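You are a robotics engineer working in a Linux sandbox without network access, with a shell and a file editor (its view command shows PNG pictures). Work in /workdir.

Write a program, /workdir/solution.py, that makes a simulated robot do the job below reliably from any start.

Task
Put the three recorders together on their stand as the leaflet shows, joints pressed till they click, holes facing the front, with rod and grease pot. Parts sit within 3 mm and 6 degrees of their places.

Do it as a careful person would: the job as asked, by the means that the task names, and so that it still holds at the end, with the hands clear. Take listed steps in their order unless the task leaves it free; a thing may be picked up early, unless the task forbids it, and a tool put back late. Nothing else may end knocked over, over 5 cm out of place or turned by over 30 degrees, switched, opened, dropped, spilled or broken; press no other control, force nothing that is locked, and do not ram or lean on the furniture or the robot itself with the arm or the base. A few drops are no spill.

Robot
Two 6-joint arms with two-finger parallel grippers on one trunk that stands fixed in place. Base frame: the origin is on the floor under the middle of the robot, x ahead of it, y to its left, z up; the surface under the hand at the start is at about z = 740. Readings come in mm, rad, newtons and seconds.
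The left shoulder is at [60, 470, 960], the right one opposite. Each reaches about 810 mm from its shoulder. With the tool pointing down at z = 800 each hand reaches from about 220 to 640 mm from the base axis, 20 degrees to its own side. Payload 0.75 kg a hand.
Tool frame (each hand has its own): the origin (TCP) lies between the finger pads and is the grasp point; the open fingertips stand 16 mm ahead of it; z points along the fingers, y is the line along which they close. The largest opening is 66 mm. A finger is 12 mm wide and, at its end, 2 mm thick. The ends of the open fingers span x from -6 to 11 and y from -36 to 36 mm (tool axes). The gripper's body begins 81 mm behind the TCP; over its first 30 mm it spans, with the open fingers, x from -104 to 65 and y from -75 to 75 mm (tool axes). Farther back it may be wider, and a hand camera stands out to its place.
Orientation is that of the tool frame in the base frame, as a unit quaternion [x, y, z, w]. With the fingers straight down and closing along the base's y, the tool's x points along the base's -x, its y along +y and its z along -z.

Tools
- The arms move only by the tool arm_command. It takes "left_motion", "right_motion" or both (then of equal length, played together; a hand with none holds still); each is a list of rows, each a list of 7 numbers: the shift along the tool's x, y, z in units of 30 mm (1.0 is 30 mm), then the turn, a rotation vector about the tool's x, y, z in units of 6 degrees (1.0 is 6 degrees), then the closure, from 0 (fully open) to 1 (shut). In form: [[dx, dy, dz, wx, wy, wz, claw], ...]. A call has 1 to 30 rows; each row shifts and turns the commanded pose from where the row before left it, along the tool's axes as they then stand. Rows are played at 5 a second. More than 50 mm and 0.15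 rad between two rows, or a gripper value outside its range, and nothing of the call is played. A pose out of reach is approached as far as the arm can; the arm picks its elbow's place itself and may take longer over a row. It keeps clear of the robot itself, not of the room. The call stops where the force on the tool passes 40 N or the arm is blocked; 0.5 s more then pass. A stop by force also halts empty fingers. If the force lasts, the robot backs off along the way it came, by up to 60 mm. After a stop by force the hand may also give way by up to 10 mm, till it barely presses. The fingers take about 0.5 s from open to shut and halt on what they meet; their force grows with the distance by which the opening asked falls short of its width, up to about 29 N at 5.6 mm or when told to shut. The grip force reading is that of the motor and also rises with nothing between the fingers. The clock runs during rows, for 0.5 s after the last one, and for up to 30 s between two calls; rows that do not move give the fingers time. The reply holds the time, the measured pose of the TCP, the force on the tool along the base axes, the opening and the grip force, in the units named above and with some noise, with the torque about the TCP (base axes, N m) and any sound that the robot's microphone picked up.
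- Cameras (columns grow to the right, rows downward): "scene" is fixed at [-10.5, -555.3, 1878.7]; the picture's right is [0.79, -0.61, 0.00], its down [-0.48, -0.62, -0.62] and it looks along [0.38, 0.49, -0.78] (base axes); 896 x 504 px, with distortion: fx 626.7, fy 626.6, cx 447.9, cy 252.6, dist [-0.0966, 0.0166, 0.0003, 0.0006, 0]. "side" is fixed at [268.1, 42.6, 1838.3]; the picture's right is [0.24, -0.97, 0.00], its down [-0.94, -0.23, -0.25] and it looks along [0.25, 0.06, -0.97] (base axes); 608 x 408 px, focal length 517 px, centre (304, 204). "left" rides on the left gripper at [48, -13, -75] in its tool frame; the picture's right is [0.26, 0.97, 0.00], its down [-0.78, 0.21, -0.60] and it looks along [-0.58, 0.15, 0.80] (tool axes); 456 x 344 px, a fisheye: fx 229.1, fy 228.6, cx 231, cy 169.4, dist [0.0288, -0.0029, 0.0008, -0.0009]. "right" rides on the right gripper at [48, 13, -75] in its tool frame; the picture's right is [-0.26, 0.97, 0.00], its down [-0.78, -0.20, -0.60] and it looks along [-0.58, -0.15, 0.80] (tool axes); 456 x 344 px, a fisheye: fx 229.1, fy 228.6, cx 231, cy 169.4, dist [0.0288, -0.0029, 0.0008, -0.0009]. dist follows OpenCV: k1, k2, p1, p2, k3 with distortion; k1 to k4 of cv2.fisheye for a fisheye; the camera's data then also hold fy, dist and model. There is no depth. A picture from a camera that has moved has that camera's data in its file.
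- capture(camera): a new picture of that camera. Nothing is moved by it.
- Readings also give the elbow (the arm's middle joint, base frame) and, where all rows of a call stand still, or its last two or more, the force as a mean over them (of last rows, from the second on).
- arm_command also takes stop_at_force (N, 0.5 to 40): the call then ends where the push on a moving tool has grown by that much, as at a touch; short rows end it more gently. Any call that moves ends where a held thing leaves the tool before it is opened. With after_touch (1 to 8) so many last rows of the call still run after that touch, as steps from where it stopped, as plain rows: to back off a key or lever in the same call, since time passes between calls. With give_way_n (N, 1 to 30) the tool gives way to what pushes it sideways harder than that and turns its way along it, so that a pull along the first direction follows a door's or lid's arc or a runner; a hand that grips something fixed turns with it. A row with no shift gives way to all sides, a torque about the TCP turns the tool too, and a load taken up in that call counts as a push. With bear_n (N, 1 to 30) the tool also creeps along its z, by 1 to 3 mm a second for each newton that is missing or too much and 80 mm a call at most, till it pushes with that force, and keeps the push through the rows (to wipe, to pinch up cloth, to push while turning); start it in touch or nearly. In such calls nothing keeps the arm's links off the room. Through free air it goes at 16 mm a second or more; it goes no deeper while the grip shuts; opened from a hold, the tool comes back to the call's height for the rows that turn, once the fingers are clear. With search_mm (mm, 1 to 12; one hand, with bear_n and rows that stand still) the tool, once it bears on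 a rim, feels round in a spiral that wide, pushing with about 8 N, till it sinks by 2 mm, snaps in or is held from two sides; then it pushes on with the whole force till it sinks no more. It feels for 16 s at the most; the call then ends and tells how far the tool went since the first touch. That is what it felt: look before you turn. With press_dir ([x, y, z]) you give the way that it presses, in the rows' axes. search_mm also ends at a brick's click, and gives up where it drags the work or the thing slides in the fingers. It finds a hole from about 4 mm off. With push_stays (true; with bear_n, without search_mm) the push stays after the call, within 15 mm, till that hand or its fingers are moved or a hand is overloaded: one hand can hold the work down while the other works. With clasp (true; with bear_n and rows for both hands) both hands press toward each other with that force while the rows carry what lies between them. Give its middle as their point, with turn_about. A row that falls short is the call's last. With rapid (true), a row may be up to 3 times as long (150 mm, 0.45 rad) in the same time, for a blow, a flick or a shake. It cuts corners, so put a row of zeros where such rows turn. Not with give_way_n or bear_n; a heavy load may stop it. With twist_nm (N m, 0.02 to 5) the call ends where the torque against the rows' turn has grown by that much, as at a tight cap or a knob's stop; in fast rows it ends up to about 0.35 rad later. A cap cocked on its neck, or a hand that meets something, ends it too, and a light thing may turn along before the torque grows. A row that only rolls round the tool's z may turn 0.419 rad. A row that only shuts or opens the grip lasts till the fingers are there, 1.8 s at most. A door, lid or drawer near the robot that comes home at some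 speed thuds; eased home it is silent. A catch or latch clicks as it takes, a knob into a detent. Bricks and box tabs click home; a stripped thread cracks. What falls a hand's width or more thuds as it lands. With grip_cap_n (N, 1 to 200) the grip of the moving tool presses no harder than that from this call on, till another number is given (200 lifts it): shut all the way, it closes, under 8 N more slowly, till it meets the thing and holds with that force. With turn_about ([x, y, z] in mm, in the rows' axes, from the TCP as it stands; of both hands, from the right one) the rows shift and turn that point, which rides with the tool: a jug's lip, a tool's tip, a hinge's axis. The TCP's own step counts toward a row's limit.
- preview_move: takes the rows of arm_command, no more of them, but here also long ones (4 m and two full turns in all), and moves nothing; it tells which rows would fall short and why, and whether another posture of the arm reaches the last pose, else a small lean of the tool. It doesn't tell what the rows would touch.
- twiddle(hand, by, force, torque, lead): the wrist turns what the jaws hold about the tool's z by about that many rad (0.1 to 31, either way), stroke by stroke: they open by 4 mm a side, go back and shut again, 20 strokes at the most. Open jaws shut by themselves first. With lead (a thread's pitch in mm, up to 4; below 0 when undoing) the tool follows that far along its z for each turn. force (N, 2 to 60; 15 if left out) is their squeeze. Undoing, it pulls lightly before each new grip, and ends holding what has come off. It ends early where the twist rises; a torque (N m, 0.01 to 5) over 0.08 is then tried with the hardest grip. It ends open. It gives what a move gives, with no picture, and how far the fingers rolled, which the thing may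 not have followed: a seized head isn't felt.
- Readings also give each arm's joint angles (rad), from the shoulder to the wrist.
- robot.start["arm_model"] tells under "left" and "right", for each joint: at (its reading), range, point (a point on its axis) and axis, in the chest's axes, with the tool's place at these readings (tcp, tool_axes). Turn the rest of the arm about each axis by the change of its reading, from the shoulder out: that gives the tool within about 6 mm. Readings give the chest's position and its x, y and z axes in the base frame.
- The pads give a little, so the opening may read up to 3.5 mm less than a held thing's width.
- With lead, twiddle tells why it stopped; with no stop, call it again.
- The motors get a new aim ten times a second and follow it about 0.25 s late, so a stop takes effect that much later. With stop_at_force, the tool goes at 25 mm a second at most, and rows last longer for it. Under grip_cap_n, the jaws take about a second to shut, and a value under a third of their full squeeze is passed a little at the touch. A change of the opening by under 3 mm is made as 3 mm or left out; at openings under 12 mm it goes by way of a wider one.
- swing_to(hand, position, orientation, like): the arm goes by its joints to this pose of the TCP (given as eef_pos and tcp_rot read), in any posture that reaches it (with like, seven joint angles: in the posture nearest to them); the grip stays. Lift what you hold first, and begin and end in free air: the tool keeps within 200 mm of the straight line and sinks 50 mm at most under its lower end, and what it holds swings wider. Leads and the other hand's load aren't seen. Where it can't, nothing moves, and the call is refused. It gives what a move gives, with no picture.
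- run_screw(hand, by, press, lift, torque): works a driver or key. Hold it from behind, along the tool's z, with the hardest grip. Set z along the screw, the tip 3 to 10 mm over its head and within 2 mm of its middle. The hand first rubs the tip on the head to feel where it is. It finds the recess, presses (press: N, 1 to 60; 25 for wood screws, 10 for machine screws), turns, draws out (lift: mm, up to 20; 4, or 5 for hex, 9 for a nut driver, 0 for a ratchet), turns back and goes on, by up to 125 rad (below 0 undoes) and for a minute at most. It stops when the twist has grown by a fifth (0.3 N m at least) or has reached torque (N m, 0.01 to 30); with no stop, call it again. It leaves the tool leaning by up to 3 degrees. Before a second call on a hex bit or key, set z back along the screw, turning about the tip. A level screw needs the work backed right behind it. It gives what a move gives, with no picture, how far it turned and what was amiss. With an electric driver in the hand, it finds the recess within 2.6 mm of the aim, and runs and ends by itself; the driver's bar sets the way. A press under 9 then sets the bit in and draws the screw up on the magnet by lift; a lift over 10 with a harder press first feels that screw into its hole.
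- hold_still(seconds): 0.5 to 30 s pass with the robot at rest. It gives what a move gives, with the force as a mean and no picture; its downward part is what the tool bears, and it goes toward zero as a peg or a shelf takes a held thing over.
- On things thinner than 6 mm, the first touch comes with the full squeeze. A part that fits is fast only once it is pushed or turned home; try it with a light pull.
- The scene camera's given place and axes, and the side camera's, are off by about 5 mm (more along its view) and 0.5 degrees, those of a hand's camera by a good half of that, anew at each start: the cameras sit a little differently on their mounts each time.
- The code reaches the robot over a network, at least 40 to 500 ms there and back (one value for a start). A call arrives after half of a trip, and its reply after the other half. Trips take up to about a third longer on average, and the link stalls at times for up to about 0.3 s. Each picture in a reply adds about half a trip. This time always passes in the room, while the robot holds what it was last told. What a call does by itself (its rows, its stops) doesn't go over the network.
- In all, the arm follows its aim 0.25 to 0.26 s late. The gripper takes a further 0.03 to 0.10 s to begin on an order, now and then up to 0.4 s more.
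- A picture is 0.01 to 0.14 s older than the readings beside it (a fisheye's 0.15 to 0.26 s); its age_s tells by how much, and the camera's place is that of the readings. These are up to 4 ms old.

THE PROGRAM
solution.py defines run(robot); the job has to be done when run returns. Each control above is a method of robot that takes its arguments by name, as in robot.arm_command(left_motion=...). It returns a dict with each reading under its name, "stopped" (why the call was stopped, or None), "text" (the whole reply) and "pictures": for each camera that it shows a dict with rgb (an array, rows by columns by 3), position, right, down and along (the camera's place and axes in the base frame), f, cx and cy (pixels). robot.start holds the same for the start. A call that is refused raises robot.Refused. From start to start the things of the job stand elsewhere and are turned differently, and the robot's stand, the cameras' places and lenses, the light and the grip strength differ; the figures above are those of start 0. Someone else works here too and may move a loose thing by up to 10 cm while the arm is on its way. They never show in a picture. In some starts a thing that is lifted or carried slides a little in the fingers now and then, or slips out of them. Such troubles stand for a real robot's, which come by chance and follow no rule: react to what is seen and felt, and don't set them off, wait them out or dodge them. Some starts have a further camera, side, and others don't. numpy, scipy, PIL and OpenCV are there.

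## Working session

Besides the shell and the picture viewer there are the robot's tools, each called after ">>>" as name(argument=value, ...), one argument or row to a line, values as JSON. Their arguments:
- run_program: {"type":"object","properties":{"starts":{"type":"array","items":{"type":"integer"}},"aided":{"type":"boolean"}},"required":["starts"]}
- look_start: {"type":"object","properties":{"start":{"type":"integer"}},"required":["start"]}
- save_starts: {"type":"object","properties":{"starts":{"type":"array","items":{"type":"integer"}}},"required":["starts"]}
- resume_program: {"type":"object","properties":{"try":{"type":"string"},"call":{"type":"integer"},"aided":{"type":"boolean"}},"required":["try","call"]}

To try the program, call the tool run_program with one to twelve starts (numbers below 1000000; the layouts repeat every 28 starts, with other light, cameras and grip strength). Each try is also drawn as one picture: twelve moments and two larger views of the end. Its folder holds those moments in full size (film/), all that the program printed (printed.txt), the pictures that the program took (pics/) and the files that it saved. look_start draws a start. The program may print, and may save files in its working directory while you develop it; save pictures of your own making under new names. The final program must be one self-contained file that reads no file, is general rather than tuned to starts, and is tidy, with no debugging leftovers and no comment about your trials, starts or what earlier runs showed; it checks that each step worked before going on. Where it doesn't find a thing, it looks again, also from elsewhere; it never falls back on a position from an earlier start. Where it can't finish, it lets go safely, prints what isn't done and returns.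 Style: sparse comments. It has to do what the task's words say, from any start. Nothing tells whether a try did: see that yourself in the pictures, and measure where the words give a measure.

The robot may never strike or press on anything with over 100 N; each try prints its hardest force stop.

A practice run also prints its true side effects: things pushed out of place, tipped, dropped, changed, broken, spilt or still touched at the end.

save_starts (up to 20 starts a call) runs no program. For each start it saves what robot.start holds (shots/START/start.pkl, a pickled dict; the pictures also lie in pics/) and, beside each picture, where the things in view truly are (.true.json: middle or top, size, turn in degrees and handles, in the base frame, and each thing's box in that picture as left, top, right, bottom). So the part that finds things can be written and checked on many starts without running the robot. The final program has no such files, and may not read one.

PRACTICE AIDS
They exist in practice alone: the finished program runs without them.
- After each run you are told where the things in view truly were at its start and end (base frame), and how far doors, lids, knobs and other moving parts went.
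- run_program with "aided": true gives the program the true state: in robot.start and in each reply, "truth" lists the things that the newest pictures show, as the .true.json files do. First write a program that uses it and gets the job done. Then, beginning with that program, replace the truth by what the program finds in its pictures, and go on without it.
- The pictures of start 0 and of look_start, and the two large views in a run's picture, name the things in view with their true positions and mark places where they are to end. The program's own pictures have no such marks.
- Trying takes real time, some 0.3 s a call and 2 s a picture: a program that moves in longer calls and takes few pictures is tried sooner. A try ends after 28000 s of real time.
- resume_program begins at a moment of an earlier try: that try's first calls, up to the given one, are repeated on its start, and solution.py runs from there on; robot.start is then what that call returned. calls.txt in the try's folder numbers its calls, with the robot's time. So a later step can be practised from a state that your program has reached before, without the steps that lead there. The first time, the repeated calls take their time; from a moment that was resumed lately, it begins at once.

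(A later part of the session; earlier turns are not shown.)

View /workdir/v/scene0.png

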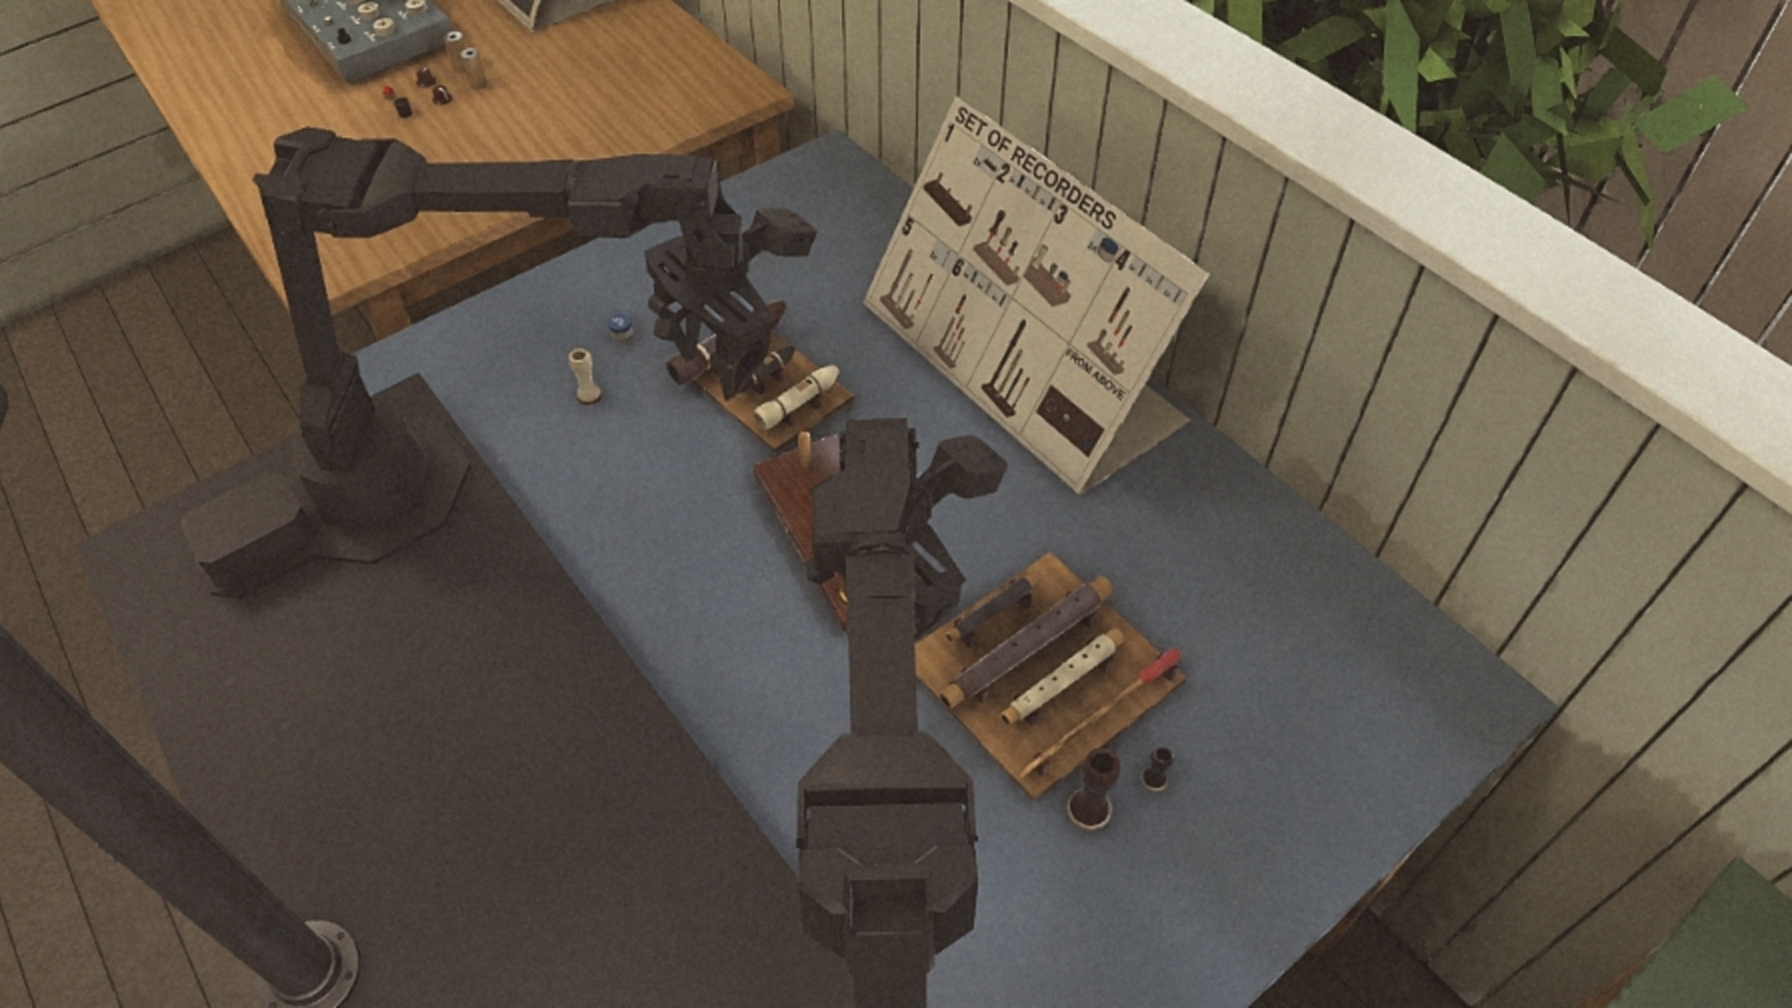

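View /workdir/v/side0.png

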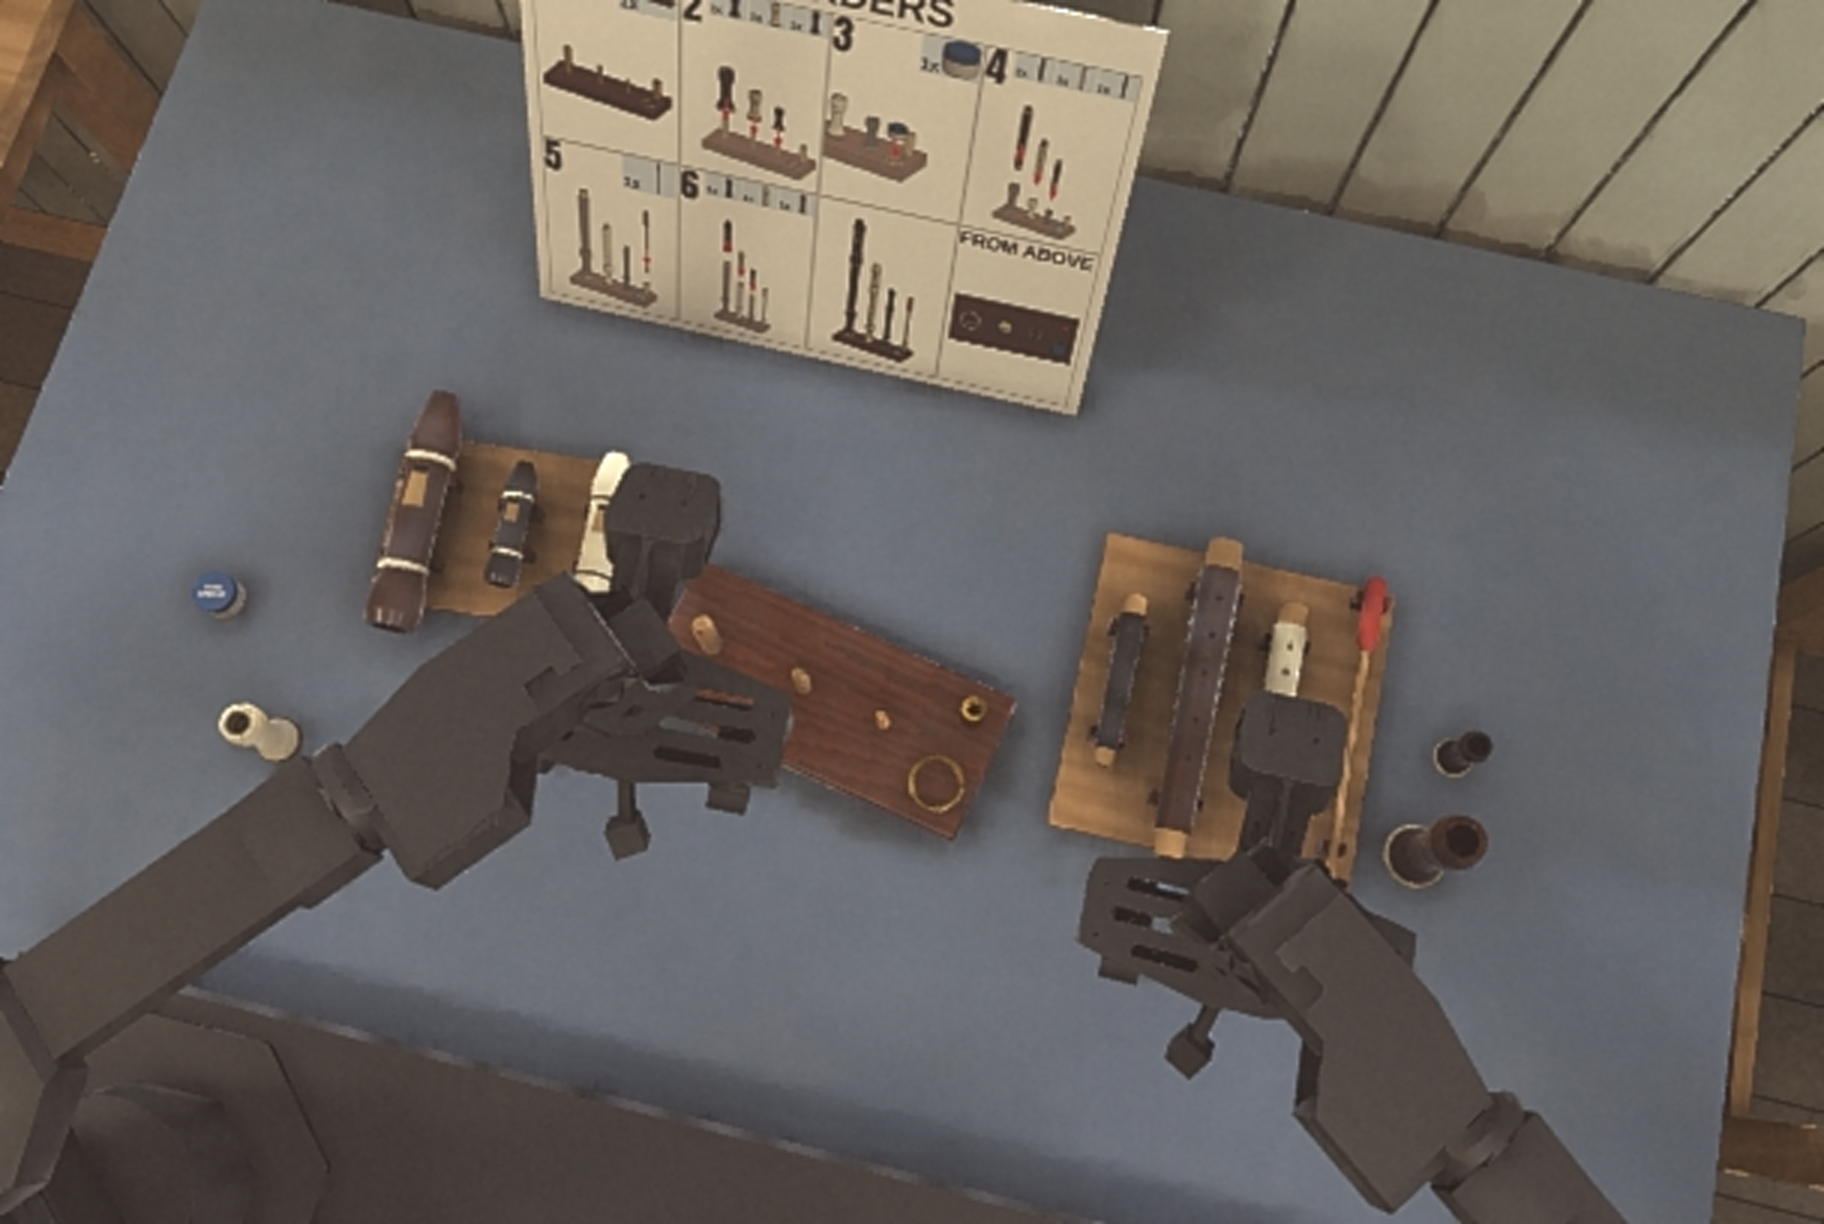

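```bash
cd /workdir; cat > dump.py <<'E'
import json,pickle,glob,numpy as np
def truth(s):
    T={}
    for f in glob.glob(f'shots/{s}/pics/*.true.json'):
        for t in json.load(open(f))['things']: T[t['name']]=t
    return T
if __name__=='__main__':
  for s in range(28):
    st=pickle.load(open(f'shots/{s}/start.pkl','rb'))
    T=truth(s)
    def f(n):
        if n not in T: return '     --      '
        t=T[n]; return '%4d %4d %4d'%(t['centre'][0],t['centre'][1],t['yaw'])
    print('%2d'%s,'S' if 'side' in st['pictures'] else '-','|'.join(f(n) for n in ['recorder stand','brown middle joint','black head joint','brown foot joint','cream foot joint','black foot joint','cork grease pot','recorder leaflet']), T['recorder stand']['foot_top_z'][0])
  for s in range(28):
    st=pickle.load(open(f'shots/{s}/start.pkl','rb'))
    T=truth(s)
    print(s,np.round(st['pictures']['scene']['position']),st['pictures']['scene']['f'],st['pictures']['scene']['rgb'].shape[:2],np.round(st['left_eef_pos']),np.round(st['right_eef_pos']),st['arm_model']['left']['point'][1],st['chest position'][2],[n for n in T if not any(k in n for k in ['joint','recorder','rest','rod','pot'])])
E
python3 dump.py
python3 -c "
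import cv2,numpy as np
for k in range(2):
  ims=[cv2.resize(cv2.imread(f'shots/{s}/pics/000_scene.png'),(640,360),interpolation=cv2.INTER_AREA) for s in range(k*14,k*14+14)]
  ims.append(ims[0]*0)
  for i,im in enumerate(ims): cv2.putText(im,str(k*14+i),(5,25),0,0.9,(0,255,255),2)
  cv2.imwrite(f'v/mont{k}.png',np.vstack([np.hstack(ims[i*3:i*3+3]) for i in range(5)]))
"
```

```text
 0 S  470  157 -101| 530  -97  -89| 538  406  -85| 461 -270  -98| 351  530  124| 536 -286   34| 441  605  -79|     --       740.0
 1 S  438  157  -29| 420  -71  -87| 406  402 -119| 444 -247  167| 404  571 -133| 519 -294 -127| 610  569  -94|     --       740.0
 2 S  552   94 -119| 557 -145  -90| 587  355  -88| 422 -331  -82| 337  469 -156| 529 -365  -65| 533  549 -107|     --       740.0
 3 S  477  102 -116| 570 -139  -93| 555  355  -90| 501 -371  -87| 356  385   -1| 625 -338 -104| 686  479   11|     --       740.0
 4 S  538  221   14| 546   -4 -120| 592  450  -71| 434 -240  -77| 402  479 -149| 601 -223   65| 531  670  -34| 811  247  -91 740.0
 5 S  547  -33 -165| 485 -238  -93| 554  256  -91| 383 -427  -79| 402  386 -154| 651 -297  -99| 534  389    2|     --       740.0
 6 S  456   92  -98| 564 -144  -89| 498  359  -77| 403 -205  -26| 504  538 -145| 513 -348  -97| 688  500  -85|     --       740.0
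 7 S  464   44  -95| 598 -200  -91| 450  315  -88| 472 -432   58| 399  496    7| 534 -421 -113| 566  509 -106|     --       740.0
 8 S  513   72  163| 548 -140  -93| 428  341 -103| 416 -359  -70| 497  548  -99| 573 -333  -70| 630  492 -103|     --       740.0
 9 S  467  141  -91| 517 -108  -90| 477  388  -97| 331 -189 -138| 402  570  121| 550 -294  -72| 604  581 -126|     --       740.0
10 S  449  105 -106| 535 -137  -89| 652  337  -95| 355 -196 -107| 380  451  159| 678 -347   98| 616  538  -70|     --       740.0
11 S  458  147  -78| 547  -91  -89| 554  402  -94| 446 -290 -131| 382  522   16| 554 -316  -69| 603  545 -155|     --       740.0
12 S  558  179  -33| 591  -52  -93| 505  415  -85| 428 -304  -83| 352  540 -103| 508 -310  -76| 647  431  -20|     --       740.0
13 S  439   87  163| 517 -170  -74| 640  308  -71| 465 -367  -96| 405  424 -113| 528 -401 -118| 477  364 -108|     --       740.0
14 S  488   78   20| 621 -150  -90| 499  321  -66| 516 -362  -26| 645  406 -111| 618 -340  -56| 481  543  -72|     --       740.0
15 S  491  145  -92| 549  -89  -92| 451  415  -78| 320 -233  -94| 367  601  171| 391 -263 -121| 650  517  -73|     --       740.0
16 S  403   65  143| 513 -169  -85| 555  305  -90| 445 -414  -94| 410  417  122| 626 -371  108| 470  453  -59|     --       740.0
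17 S  486   33   30| 601 -234  -95| 517  268  -85| 419 -462   57| 366  393 -121| 560 -408  109| 444  443   70|     --       740.0
18 S  489   92  -71| 509 -152  -90| 633  374  -83| 446 -360  172| 354  433  -54| 553 -315 -173| 648  523   56|     --       740.0
19 S  516  171 -150| 497  -65  -89| 578  424  -82| 391 -278   93| 567  571   97| 453 -251 -113| 429  535 -102| 782  131  -87 740.0
20 S  469  147  -72| 509  -94  -92| 548  411  -88| 379 -274  -57| 354  456  126| 495 -270  -93| 480  558   29| 803  212  -94 740.0
21 S  501  156   30| 438 -102  -96| 434  388  -94| 361 -323  110| 426  578 -106| 598 -223  -55| 505  529  -80|     --       740.0
22 S  515  164  -89| 517  -94  -93| 553  406  -86| 551 -318  -84| 419  563  -70| 623 -329  101| 700  507  -99|     --       740.0
23 S  540   67  -90| 560 -177  -88| 571  316  -86| 391 -379 -142| 461  504 -117| 531 -400  -43| 441  392  -93|     --       740.0
24 S  467   94 -120| 557 -145  -90| 661  330  -91| 414 -340  -95| 438  553  -88| 490 -369 -123| 435  403  -70|     --       740.0
25 S  486  168  -91| 422  -67  -87| 505  405  -90| 347 -310   58| 342  552 -153| 492 -233  -86| 474  549  124|     --       740.0
26 S  513   61  -91| 535 -178  -85| 619  314  -86| 376 -338  -34| 439  339  135| 444 -425  -38| 440  482  -62|     --       740.0
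27 S  489   96  -85| 563 -148  -90| 529  356  -96| 382 -250  -79| 385  550  -35| 513 -332  133| 606  530  -69|     --       740.0
0 [ -10. -555. 1879.] 626.7 (504, 896) [ 366.  200. 1044.] [ 338.  -99. 1015.] [60.0, 470.0, 0.0] 960.0 []
1 [ 785.  795. 1513.] 460.1 (504, 896) [ 342.  239. 1008.] [ 333. -115. 1001.] [60.0, 470.0, 0.0] 960.1 []
2 [ 176.  818. 1442.] 484.1 (504, 896) [ 326.  135. 1025.] [ 332. -116. 1037.] [60.0, 470.0, 0.0] 960.1 []
3 [ 248. -744. 1382.] 555.4 (504, 896) [ 315.  160. 1037.] [ 336. -107. 1017.] [60.0, 470.0, 0.0] 959.9 []
4 [-111. -609. 1658.] 626.7 (504, 896) [432. 316. 990.] [ 369. -655.  948.] [60.0, 470.0, 0.0] 960.0 ['black key']
5 [ 362.  664. 1503.] 462.0 (504, 896) [341.  87. 992.] [ 370. -264. 1072.] [60.0, 470.0, 0.0] 960.1 []
6 [ 235. -669. 1429.] 532.5 (504, 896) [ 333.  116. 1046.] [ 262. -120. 1084.] [60.0, 470.0, 0.0] 960.0 []
7 [1027.  385. 1635.] 543.1 (504, 896) [ 345.   72. 1019.] [ 374. -183. 1012.] [60.0, 470.0, 0.0] 960.0 []
8 [ 307.  825. 1488.] 449.6 (504, 896) [ 323.  143. 1035.] [ 333. -114.  997.] [60.0, 470.0, 0.0] 960.1 []
9 [ 417. -638. 1517.] 526.6 (504, 896) [ 352.  226. 1072.] [ 275.  -88. 1060.] [60.0, 470.0, 0.0] 960.1 []
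10 [  60. 1054. 1742.] 626.7 (504, 896) [ 329.  128. 1001.] [ 315. -159. 1048.] [60.0, 470.0, 0.0] 960.1 []
11 [-129. -942. 2112.] 626.7 (504, 896) [ 351.  228. 1078.] [ 324. -141. 1001.] [60.0, 470.0, 0.0] 960.1 []
12 [ 301.  898. 1426.] 472.7 (504, 896) [ 310.  170. 1085.] [ 279.  -72. 1077.] [60.0, 470.0, 0.0] 960.1 []
13 [ 852.  575. 1519.] 481.8 (504, 896) [ 277.   80. 1082.] [ 310. -169. 1059.] [60.0, 470.0, 0.0] 960.2 []
14 [ 261. -775. 1788.] 626.7 (504, 896) [382. 170. 986.] [ 319. -725. 1068.] [60.0, 470.0, 0.0] 960.2 []
15 [ 116.  860. 1526.] 496.6 (504, 896) [ 308.  174. 1073.] [ 331. -120. 1020.] [60.0, 470.0, 0.0] 960.2 []
16 [   25. -1048.  2158.] 626.7 (504, 896) [ 278.   80. 1065.] [ 410. -262. 1024.] [60.0, 470.0, 0.0] 960.0 []
17 [-102.  572. 1928.] 624.5 (504, 896) [344.  76. 982.] [ 357. -216. 1018.] [60.0, 470.0, 0.0] 960.1 []
18 [  118. -1361.  1758.] 626.7 (504, 896) [ 312.  164. 1055.] [ 326. -133. 1057.] [60.0, 470.0, 0.0] 959.9 []
19 [ 190.  887. 1419.] 533.2 (504, 896) [373. 186. 986.] [ 333. -116. 1028.] [60.0, 470.0, 0.0] 959.8 []
20 [ -41. 1124. 1541.] 626.7 (504, 896) [379. 175. 987.] [ 278.  -78. 1071.] [60.0, 470.0, 0.0] 959.8 []
21 [ 263.  923. 1382.] 486.5 (504, 896) [ 318.  154. 1045.] [ 344.  -78. 1023.] [60.0, 470.0, 0.0] 960.1 []
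22 [ 379.  838. 1518.] 433.0 (504, 896) [ 322.  145. 1042.] [338. -98. 994.] [60.0, 470.0, 0.0] 960.0 []
23 [ 538. -715. 1515.] 497.2 (504, 896) [331. 122. 995.] [ 311. -168. 1075.] [60.0, 470.0, 0.0] 960.0 []
24 [ 226.  887. 1437.] 483.2 (504, 896) [ 319.  151. 1051.] [ 321. -146. 1022.] [60.0, 470.0, 0.0] 960.0 []
25 [ 408. -565. 1560.] 483.0 (504, 896) [ 314.  161. 1032.] [ 284.  -48. 1081.] [60.0, 470.0, 0.0] 960.1 []
26 [ 240.  758. 1529.] 491.0 (504, 896) [ 281.   66. 1059.] [ 318. -153. 1025.] [60.0, 470.0, 0.0] 960.0 []
27 [  38.  793. 1381.] 511.9 (504, 896) [ 336.  108. 1042.] [ 326. -135. 1062.] [60.0, 470.0, 0.0] 960.2 []
```

View /workdir/v/mont0.png

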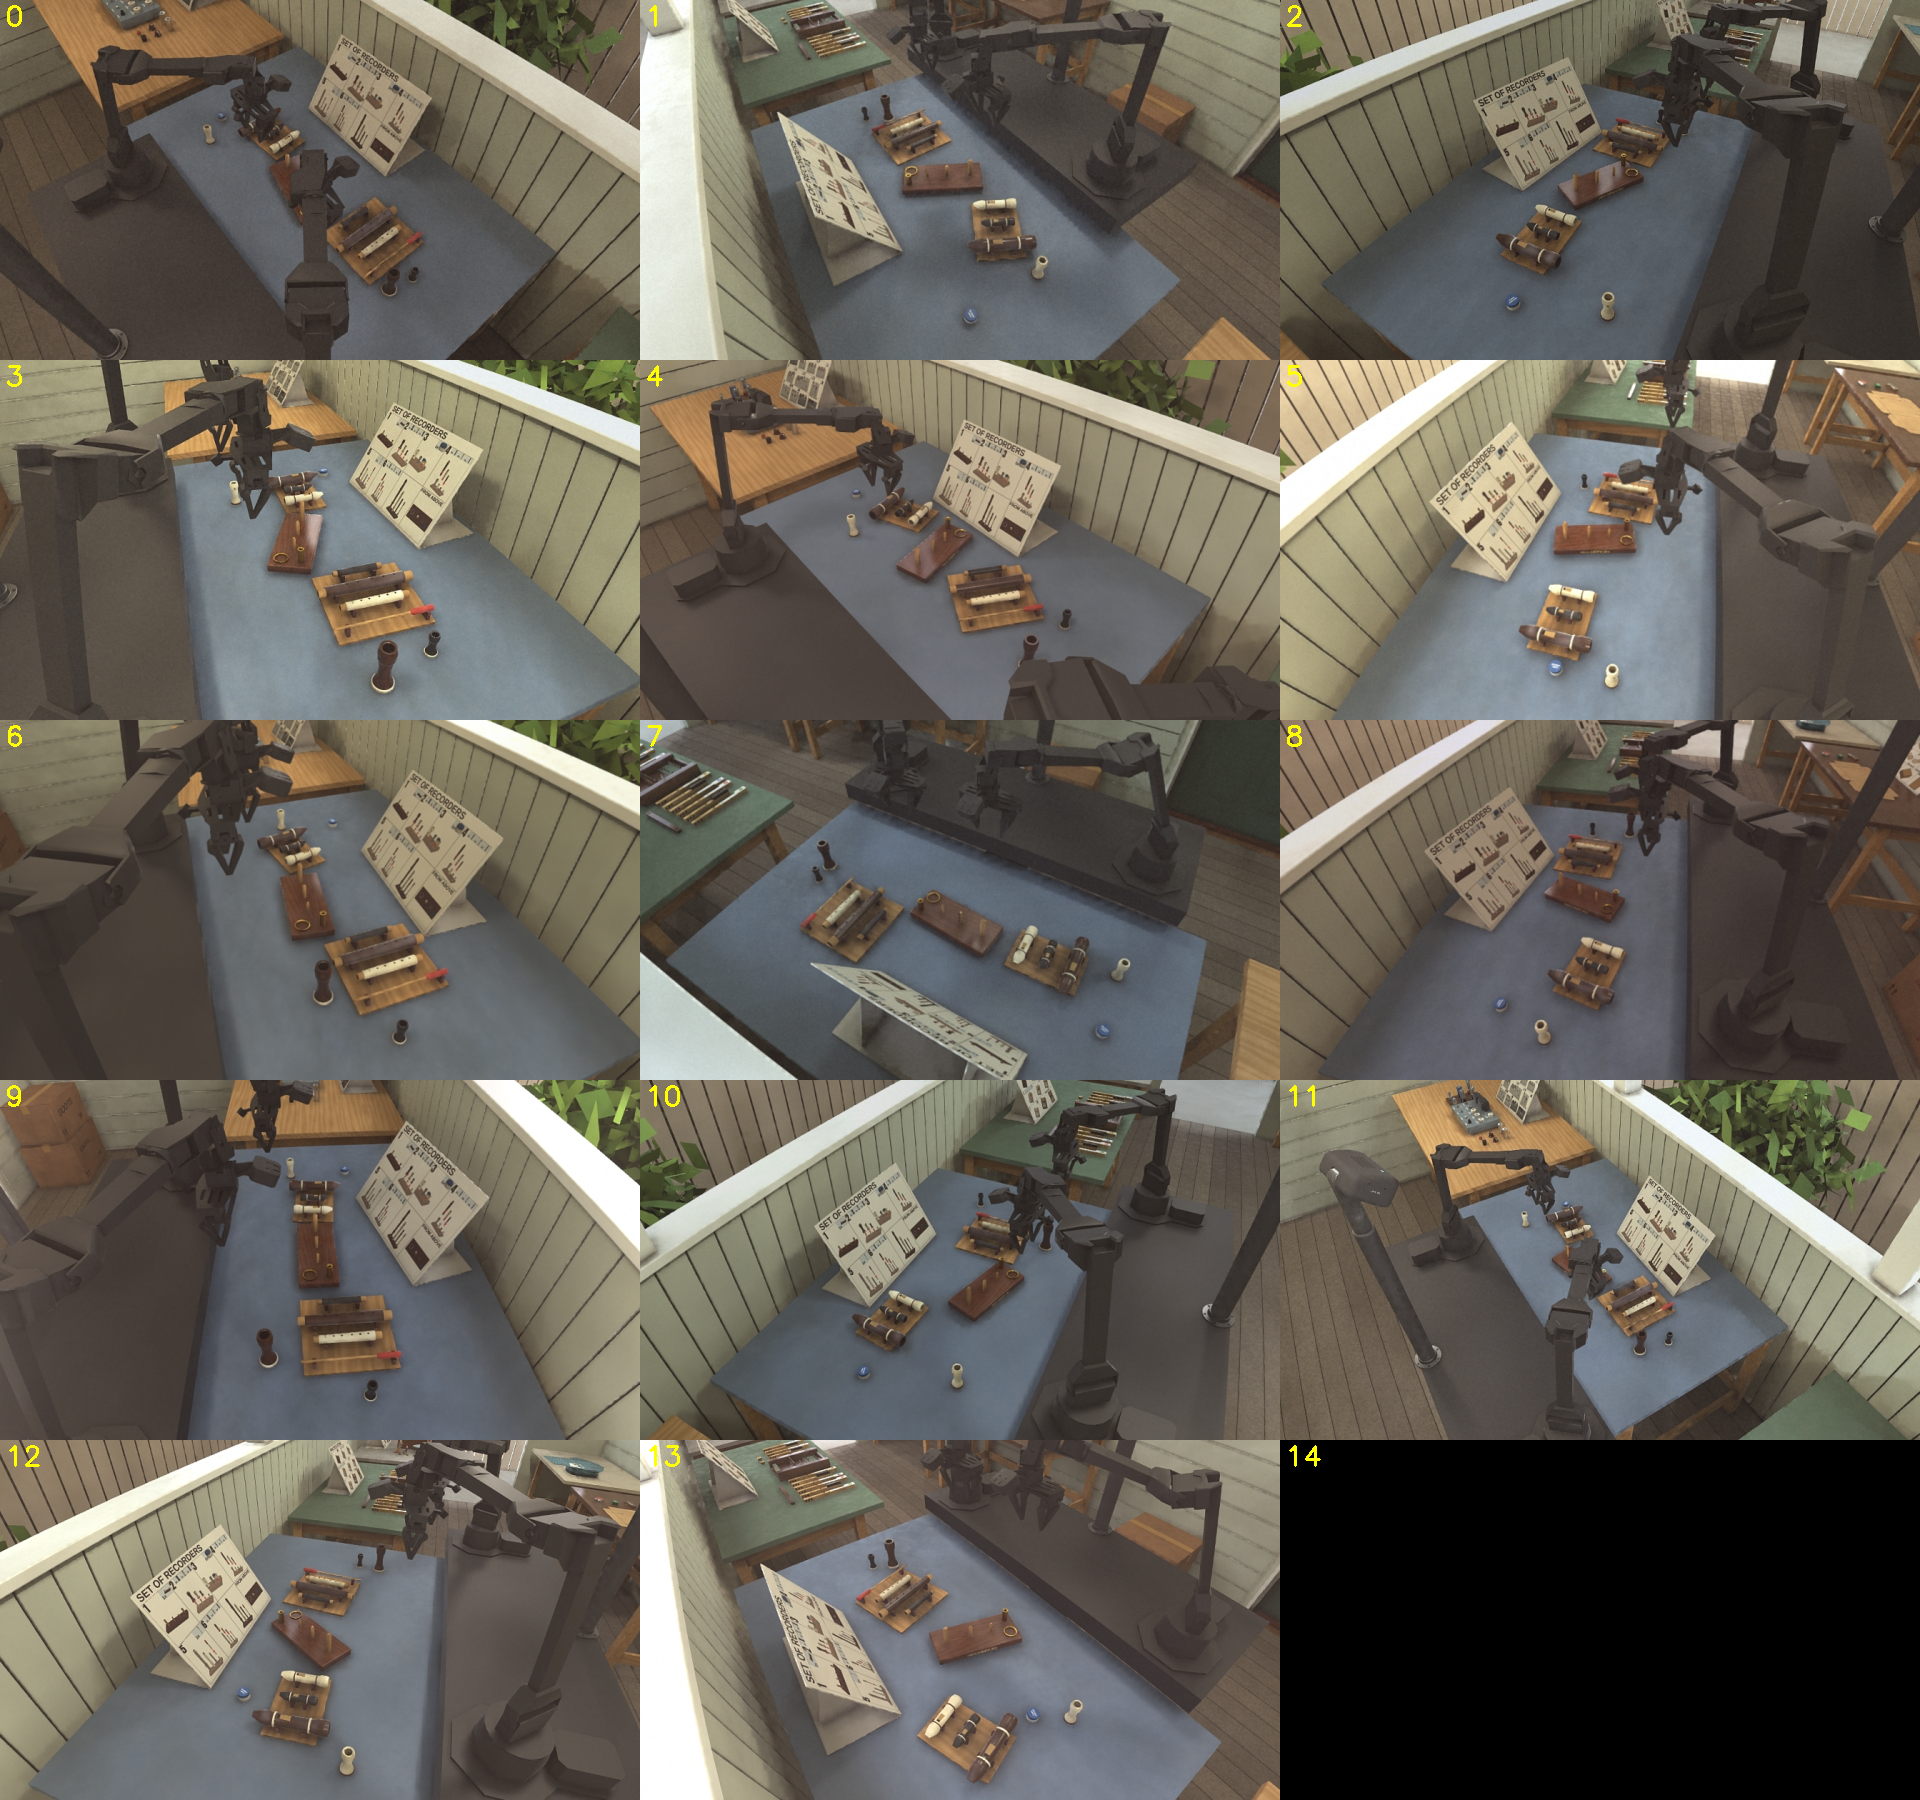

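>>> look_start(
  start=13,
)

```text
clock: 0.0
left_eef_pos: [277.4, 80.3, 1081.7]
left_tcp_rot: [0.002, 1.0, 0.007, -0.004]
left_force: [-1.2, 0.6, -0.1]
left_moment: [-0.01, 0.0, 0.0]
left_finger_gap: 65.9
left_grasp_force: 0.0
left_joint angles: [1.063, 0.337, 0.0, 1.04, 0.0, 1.782, 1.058]
left_elbow: [136.0, 334.1, 1224.1]
right_eef_pos: [310.4, -169.1, 1059.1]
right_tcp_rot: [-0.002, 1.0, -0.004, -0.004]
right_force: [0.9, 0.5, 0.2]
right_moment: [-0.03, -0.04, -0.02]
right_finger_gap: 65.9
right_grasp_force: 0.1
right_joint angles: [0.876, 0.117, 0.0, 1.428, 0.002, 1.611, 0.871]
right_elbow: [120.1, -398.2, 1251.1]
chest position: [0.0, -0.0, 960.2]
chest axes: [[1.0, -0.0002, 0.0], [0.0002, 1.0, 0.0], [0.0, 0.0, 1.0]]
pictures: runs/003_start13/pics/000_scene.png, runs/003_start13/pics/000_right.png, runs/003_start13/pics/000_left.png, runs/003_start13/pics/000_side.png
```

View /workdir/runs/003_start13/pics/000_scene.png

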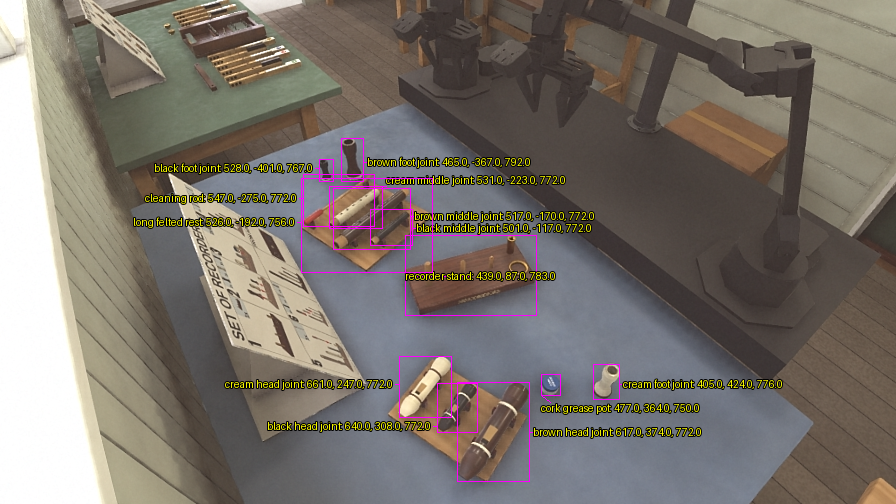

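```bash
cd /workdir; ls -R runs; python3 -c "
import cv2,numpy as np
im=cv2.imread('shots/3/pics/000_scene.png')
a=cv2.resize(im[50:270,470:720],None,fx=4,fy=4,interpolation=cv2.INTER_CUBIC)
b=cv2.resize(im[260:480,400:650],None,fx=4,fy=4,interpolation=cv2.INTER_CUBIC)
cv2.imwrite('v/a.png',np.hstack([a,b]))
"
```

```text
runs:
003_start13

runs/003_start13:
pics

runs/003_start13/pics:
000_left.json
000_left.png
000_right.json
000_right.png
000_scene.json
000_scene.png
000_side.json
000_side.png
```

View /workdir/v/a.png

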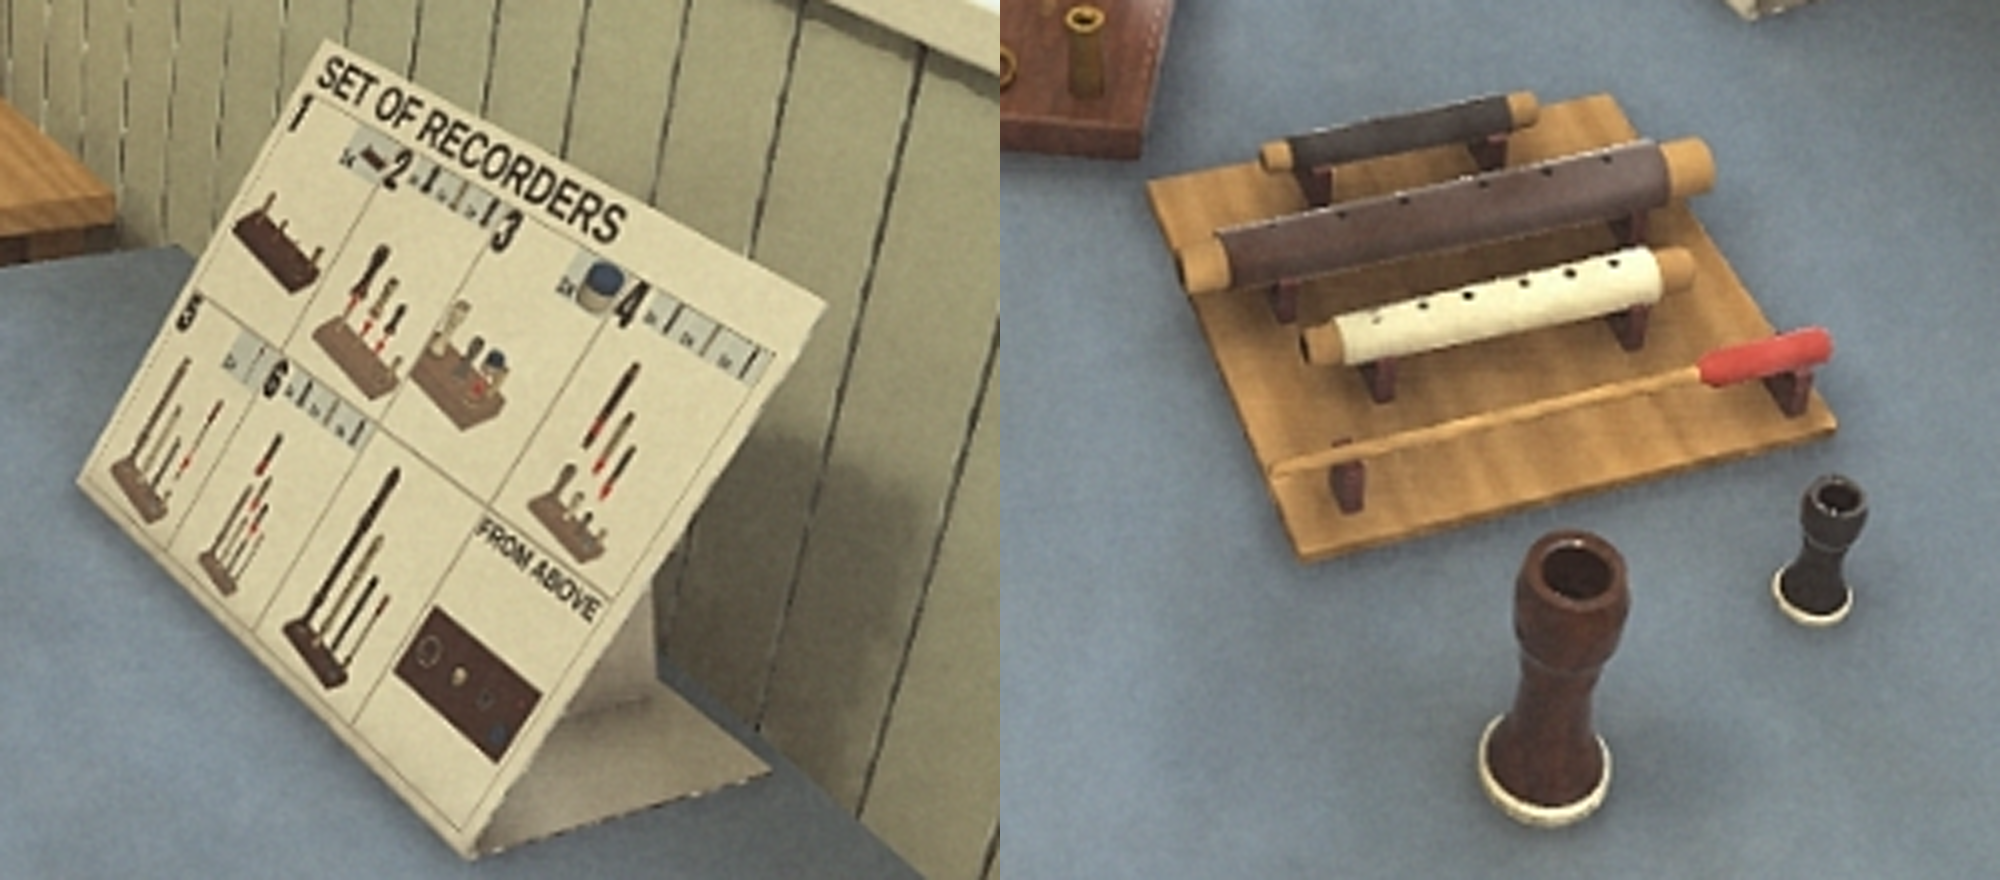

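```bash
cd /workdir; python3 -c "
import importlib
for m in ['torch','sklearn','numba','matplotlib','mujoco','skimage','jax']:
    try: importlib.import_module(m); print(m,'yes')
    except Exception as e: print(m,'no')
"; which gcc g++ cc
cat > solution.py <<'E'
import numpy as np, os, sys, time, pickle
from scipy.spatial.transform import Rotation as Rot

def brief(r,h):
    return 't=%.2f pos=%s rot=%s q=%s F=%s stop=%s'%(r['clock'],r[h+'_eef_pos'],r[h+'_tcp_rot'],r[h+'_joint angles'],r[h+'_force'],r['stopped'])

def run(robot):
    print(os.getcwd(), os.listdir('.'), os.path.exists('/workdir/dump.py'), __file__)
    print([m for m in dir(robot) if not m.startswith('_')])
    print(list(robot.start.keys()))
    print(str(robot.start.get('truth'))[:600])
    t=time.time()
    r=robot.arm_command(left_motion=[[0,0,0,0,0,0,0]])
    print(time.time()-t, r['text'], list(r.keys()), list(r['pictures']))
    for i in range(3):
        t=time.time()
        r=robot.arm_command(left_motion=[[0,1,0,0,0,0,0]])
        print(time.time()-t, brief(r,'left'))
    for i in range(3):
        r=robot.arm_command(left_motion=[[0,0,0,0,0,0,0]])
        print(brief(r,'left'))
    for i in range(6):
        r=robot.arm_command(left_motion=[[0,0,-1/30,0,0,0,0]])
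        print(brief(r,'left'))
    t=time.time()
    r=robot.capture(camera='left'); print(time.time()-t, r['text'], list(r.keys()))
    t=time.time()
    r=robot.preview_move(left_motion=[[0,0,20,0,0,0,0]]); print(time.time()-t, r['text'], list(r.keys()))
    # look at the leaflet: camera above, tool level
    z=np.array([np.cos(.25),-np.sin(.25),0.]); x=np.array([0,0,1.]); R=np.c_[x,np.cross(z,x),z]
    for p in ([560,200,1010],[640,150,1000]):
        t=time.time()
        try:
            r=robot.swing_to(hand='left',position=p,orientation=list(Rot.from_matrix(R).as_quat()))
            print(time.time()-t, brief(r,'left'), Rot.from_matrix(R).as_quat())
        except robot.Refused as e: print('refused',e)
        robot.capture(camera='left'); robot.capture(camera='scene')
    print(r['text'])
E
```

```text
torch no
sklearn no
numba no
matplotlib no
mujoco yes
skimage no
jax nowhich: no gcc in (/usr/local/sbin:/usr/local/bin:/usr/sbin:/usr/bin:/sbin:/bin)
which: no g++ in (/usr/local/sbin:/usr/local/bin:/usr/sbin:/usr/bin:/sbin:/bin)
which: no cc in (/usr/local/sbin:/usr/local/bin:/usr/sbin:/usr/bin:/sbin:/bin)
```

>>> run_program(
  starts=[0],
  aided=true,
)

```text
start 0: the program ran to its end; ended at 18 s after 21 calls; force stops 0; side effects: none; picture: runs/004_start0/film.png
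truly, at the start (base frame, mm): recorder stand middle [470.0, 157.0, 783.0], turned -101.0 degrees; brown foot joint middle [461.0, -270.0, 792.0], turned -98.0 degrees; cream foot joint middle [351.0, 530.0, 776.0], turned 124.0 degrees; black foot joint middle [536.0, -286.0, 767.0], turned 34.0 degrees; cleaning rod middle [531.0, -207.0, 772.0], turned -89.0 degrees; cork grease pot middle [441.0, 605.0, 750.0], turned -79.0 degrees; brown middle joint middle [530.0, -97.0, 772.0], turned -89.0 degrees; brown head joint middle [532.0, 476.0, 772.0], turned -85.0 degrees; cream middle joint middle [530.0, -152.0, 772.0], turned -89.0 degrees; cream head joint middle [544.0, 341.0, 772.0], turned -85.0 degrees; black middle joint middle [529.0, -43.0, 772.0], turned -89.0 degrees; black head joint middle [538.0, 406.0, 772.0], turned -85.0 degrees; long felted rest middle [533.0, -121.0, 756.0], turned -89.0 degrees; short felted rest middle [538.0, 408.0, 755.0], turned -85.0 degrees
truly, at the end (base frame, mm): recorder stand middle [470.0, 157.0, 783.0], turned -101.0 degrees; brown foot joint middle [461.0, -270.0, 792.0], turned -98.0 degrees; cream foot joint middle [351.0, 530.0, 776.0], turned 124.0 degrees; black foot joint middle [536.0, -286.0, 767.0], turned 34.0 degrees; cleaning rod middle [531.0, -207.0, 772.0], turned -89.0 degrees; cork grease pot middle [441.0, 605.0, 750.0], turned -79.0 degrees; brown middle joint middle [530.0, -97.0, 772.0], turned -89.0 degrees; brown head joint middle [532.0, 476.0, 772.0], turned -85.0 degrees; cream middle joint middle [530.0, -152.0, 772.0], turned -89.0 degrees; cream head joint middle [544.0, 341.0, 772.0], turned -85.0 degrees; black middle joint middle [529.0, -43.0, 772.0], turned -89.0 degrees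; black head joint middle [538.0, 406.0, 772.0], turned -85.0 degrees; recorder leaflet middle [822.0, 239.0, 873.0], turned -90.0 degrees; long felted rest middle [533.0, -121.0, 756.0], turned -89.0 degrees; short felted rest middle [538.0, 408.0, 755.0], turned -85.0 degrees
 -2.1, 1.9] stop=None
t=6.10 pos=[367.5, 289.5, 1041.0] rot=[-0.001, 1.0, 0.006, -0.011] q=[0.531, 0.009, 0.0, 1.625, 0.002, 1.534, 0.531] F=[3.7, -0.3, 1.9] stop=None
t=7.00 pos=[367.4, 289.6, 1041.1] rot=[-0.001, 1.0, 0.006, -0.01] q=[0.531, 0.009, 0.0, 1.625, 0.002, 1.532, 0.531] F=[1.2, -0.5, -0.1] stop=None
t=7.90 pos=[367.2, 290.0, 1040.8] rot=[-0.001, 1.0, 0.006, -0.011] q=[0.531, 0.009, 0.0, 1.625, 0.002, 1.536, 0.531] F=[0.3, -0.9, -1.1] stop=None
t=8.90 pos=[366.3, 290.4, 1041.4] rot=[-0.001, 1.0, 0.007, -0.013] q=[0.531, 0.009, 0.0, 1.625, 0.002, 1.539, 0.531] F=[0.1, -0.7, -1.7] stop=None
t=9.80 pos=[366.4, 290.3, 1042.2] rot=[-0.001, 1.0, 0.008, -0.013] q=[0.531, 0.007, 0.0, 1.621, 0.002, 1.543, 0.531] F=[-0.3, 0.4, -2.2] stop=None
t=10.70 pos=[366.1, 290.6, 1042.9] rot=[0.0, 1.0, 0.008, -0.014] q=[0.531, 0.007, 0.0, 1.62, 0.002, 1.546, 0.531] F=[-0.8, -0.1, -2.5] stop=None
t=11.50 pos=[366.4, 289.9, 1044.7] rot=[0.0, 1.0, 0.007, -0.013] q=[0.531, 0.007, 0.0, 1.614, 0.002, 1.55, 0.529] F=[-0.4, -0.3, -1.5] stop=None
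0.6004612445831299 taken ['stopped', 'text', 'taken', 'truth', 'pictures']
0.23528099060058594 left hand would fall short: row 1 (row 1: joint 2 at its end (1 is at the shoulder); short by 57.0 mm and 0.0 rad; no clear posture reaches the last pose from here) ['stopped', 'text', 'left hand would fall short', 'truth', 'pictures']
2.077378511428833 t=15.50 pos=[560.8, 201.3, 1005.2] rot=[0.706, -0.091, 0.697, 0.085] q=[0.62, 0.368, 0.0, 1.979, 0.511, -0.833, 2.779] F=[0.5, 0.0, 2.3] stop=None [ 0.7015897  -0.08815835  0.7015897   0.08815835]
0.940199613571167 t=17.40 pos=[636.6, 149.8, 988.2] rot=[0.708, -0.093, 0.695, 0.086] q=[0.614, 0.632, 0.0, 1.562, 0.586, -0.689, 2.669] F=[-3.3, 2.4, 0.4] stop=None [ 0.7015897  -0.08815835  0.7015897   0.08815835]
clock: 17.4
left_eef_pos: [636.6, 149.8, 988.2]
left_tcp_rot: [0.708, -0.093, 0.695, 0.086]
left_force: [-3.3, 2.4, 0.4]
left_moment: [0.02, -0.06, 0.03]
left_finger_gap: 66.0
left_grasp_force: 0.1
left_joint angles: [0.614, 0.632, 0.0, 1.562, 0.586, -0.689, 2.669]
left_elbow: [244.0, 340.0, 1167.1]
right_eef_pos: [337.6, -99.0, 1015.7]
right_tcp_rot: [-0.002, 1.0, -0.005, -0.004]
right_force: [0.7, 0.2, 0.5]
right_moment: [0.0, 0.03, 0.02]
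right_finger_gap: 66.0
right_grasp_force: 0.1
right_joint angles: [0.927, 0.377, 0.0, 1.197, 0.002, 1.58, 0.923]
right_elbow: [160.1, -336.9, 1217.1]
chest position: [0.0, 0.2, 960.0]
chest axes: [[1.0, 0.0, 0.0], [0.0, 1.0, 0.0], [0.0, 0.0, 1.0]]
```

View /workdir/runs/004_start0/film.png

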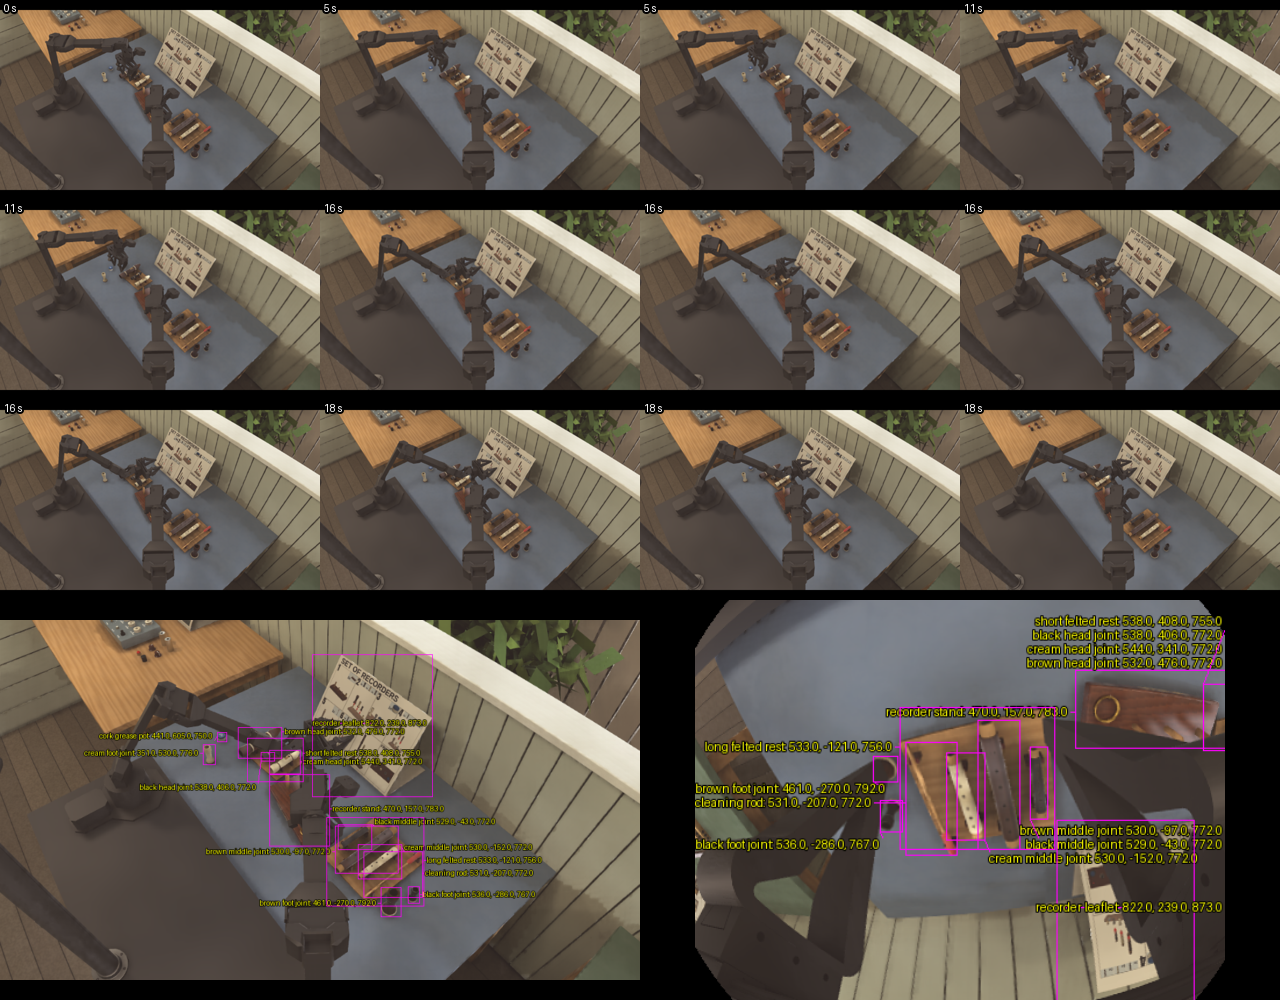

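```bash
cd /workdir; python3 -c "
import cv2,numpy as np
ims=[cv2.resize(cv2.imread(f'runs/004_start0/pics/{n}_left.png'),None,fx=2,fy=2,interpolation=cv2.INTER_CUBIC) for n in ['019','023']]
cv2.imwrite('v/a.png',np.hstack(ims))
"
```

```text
(no output)
```

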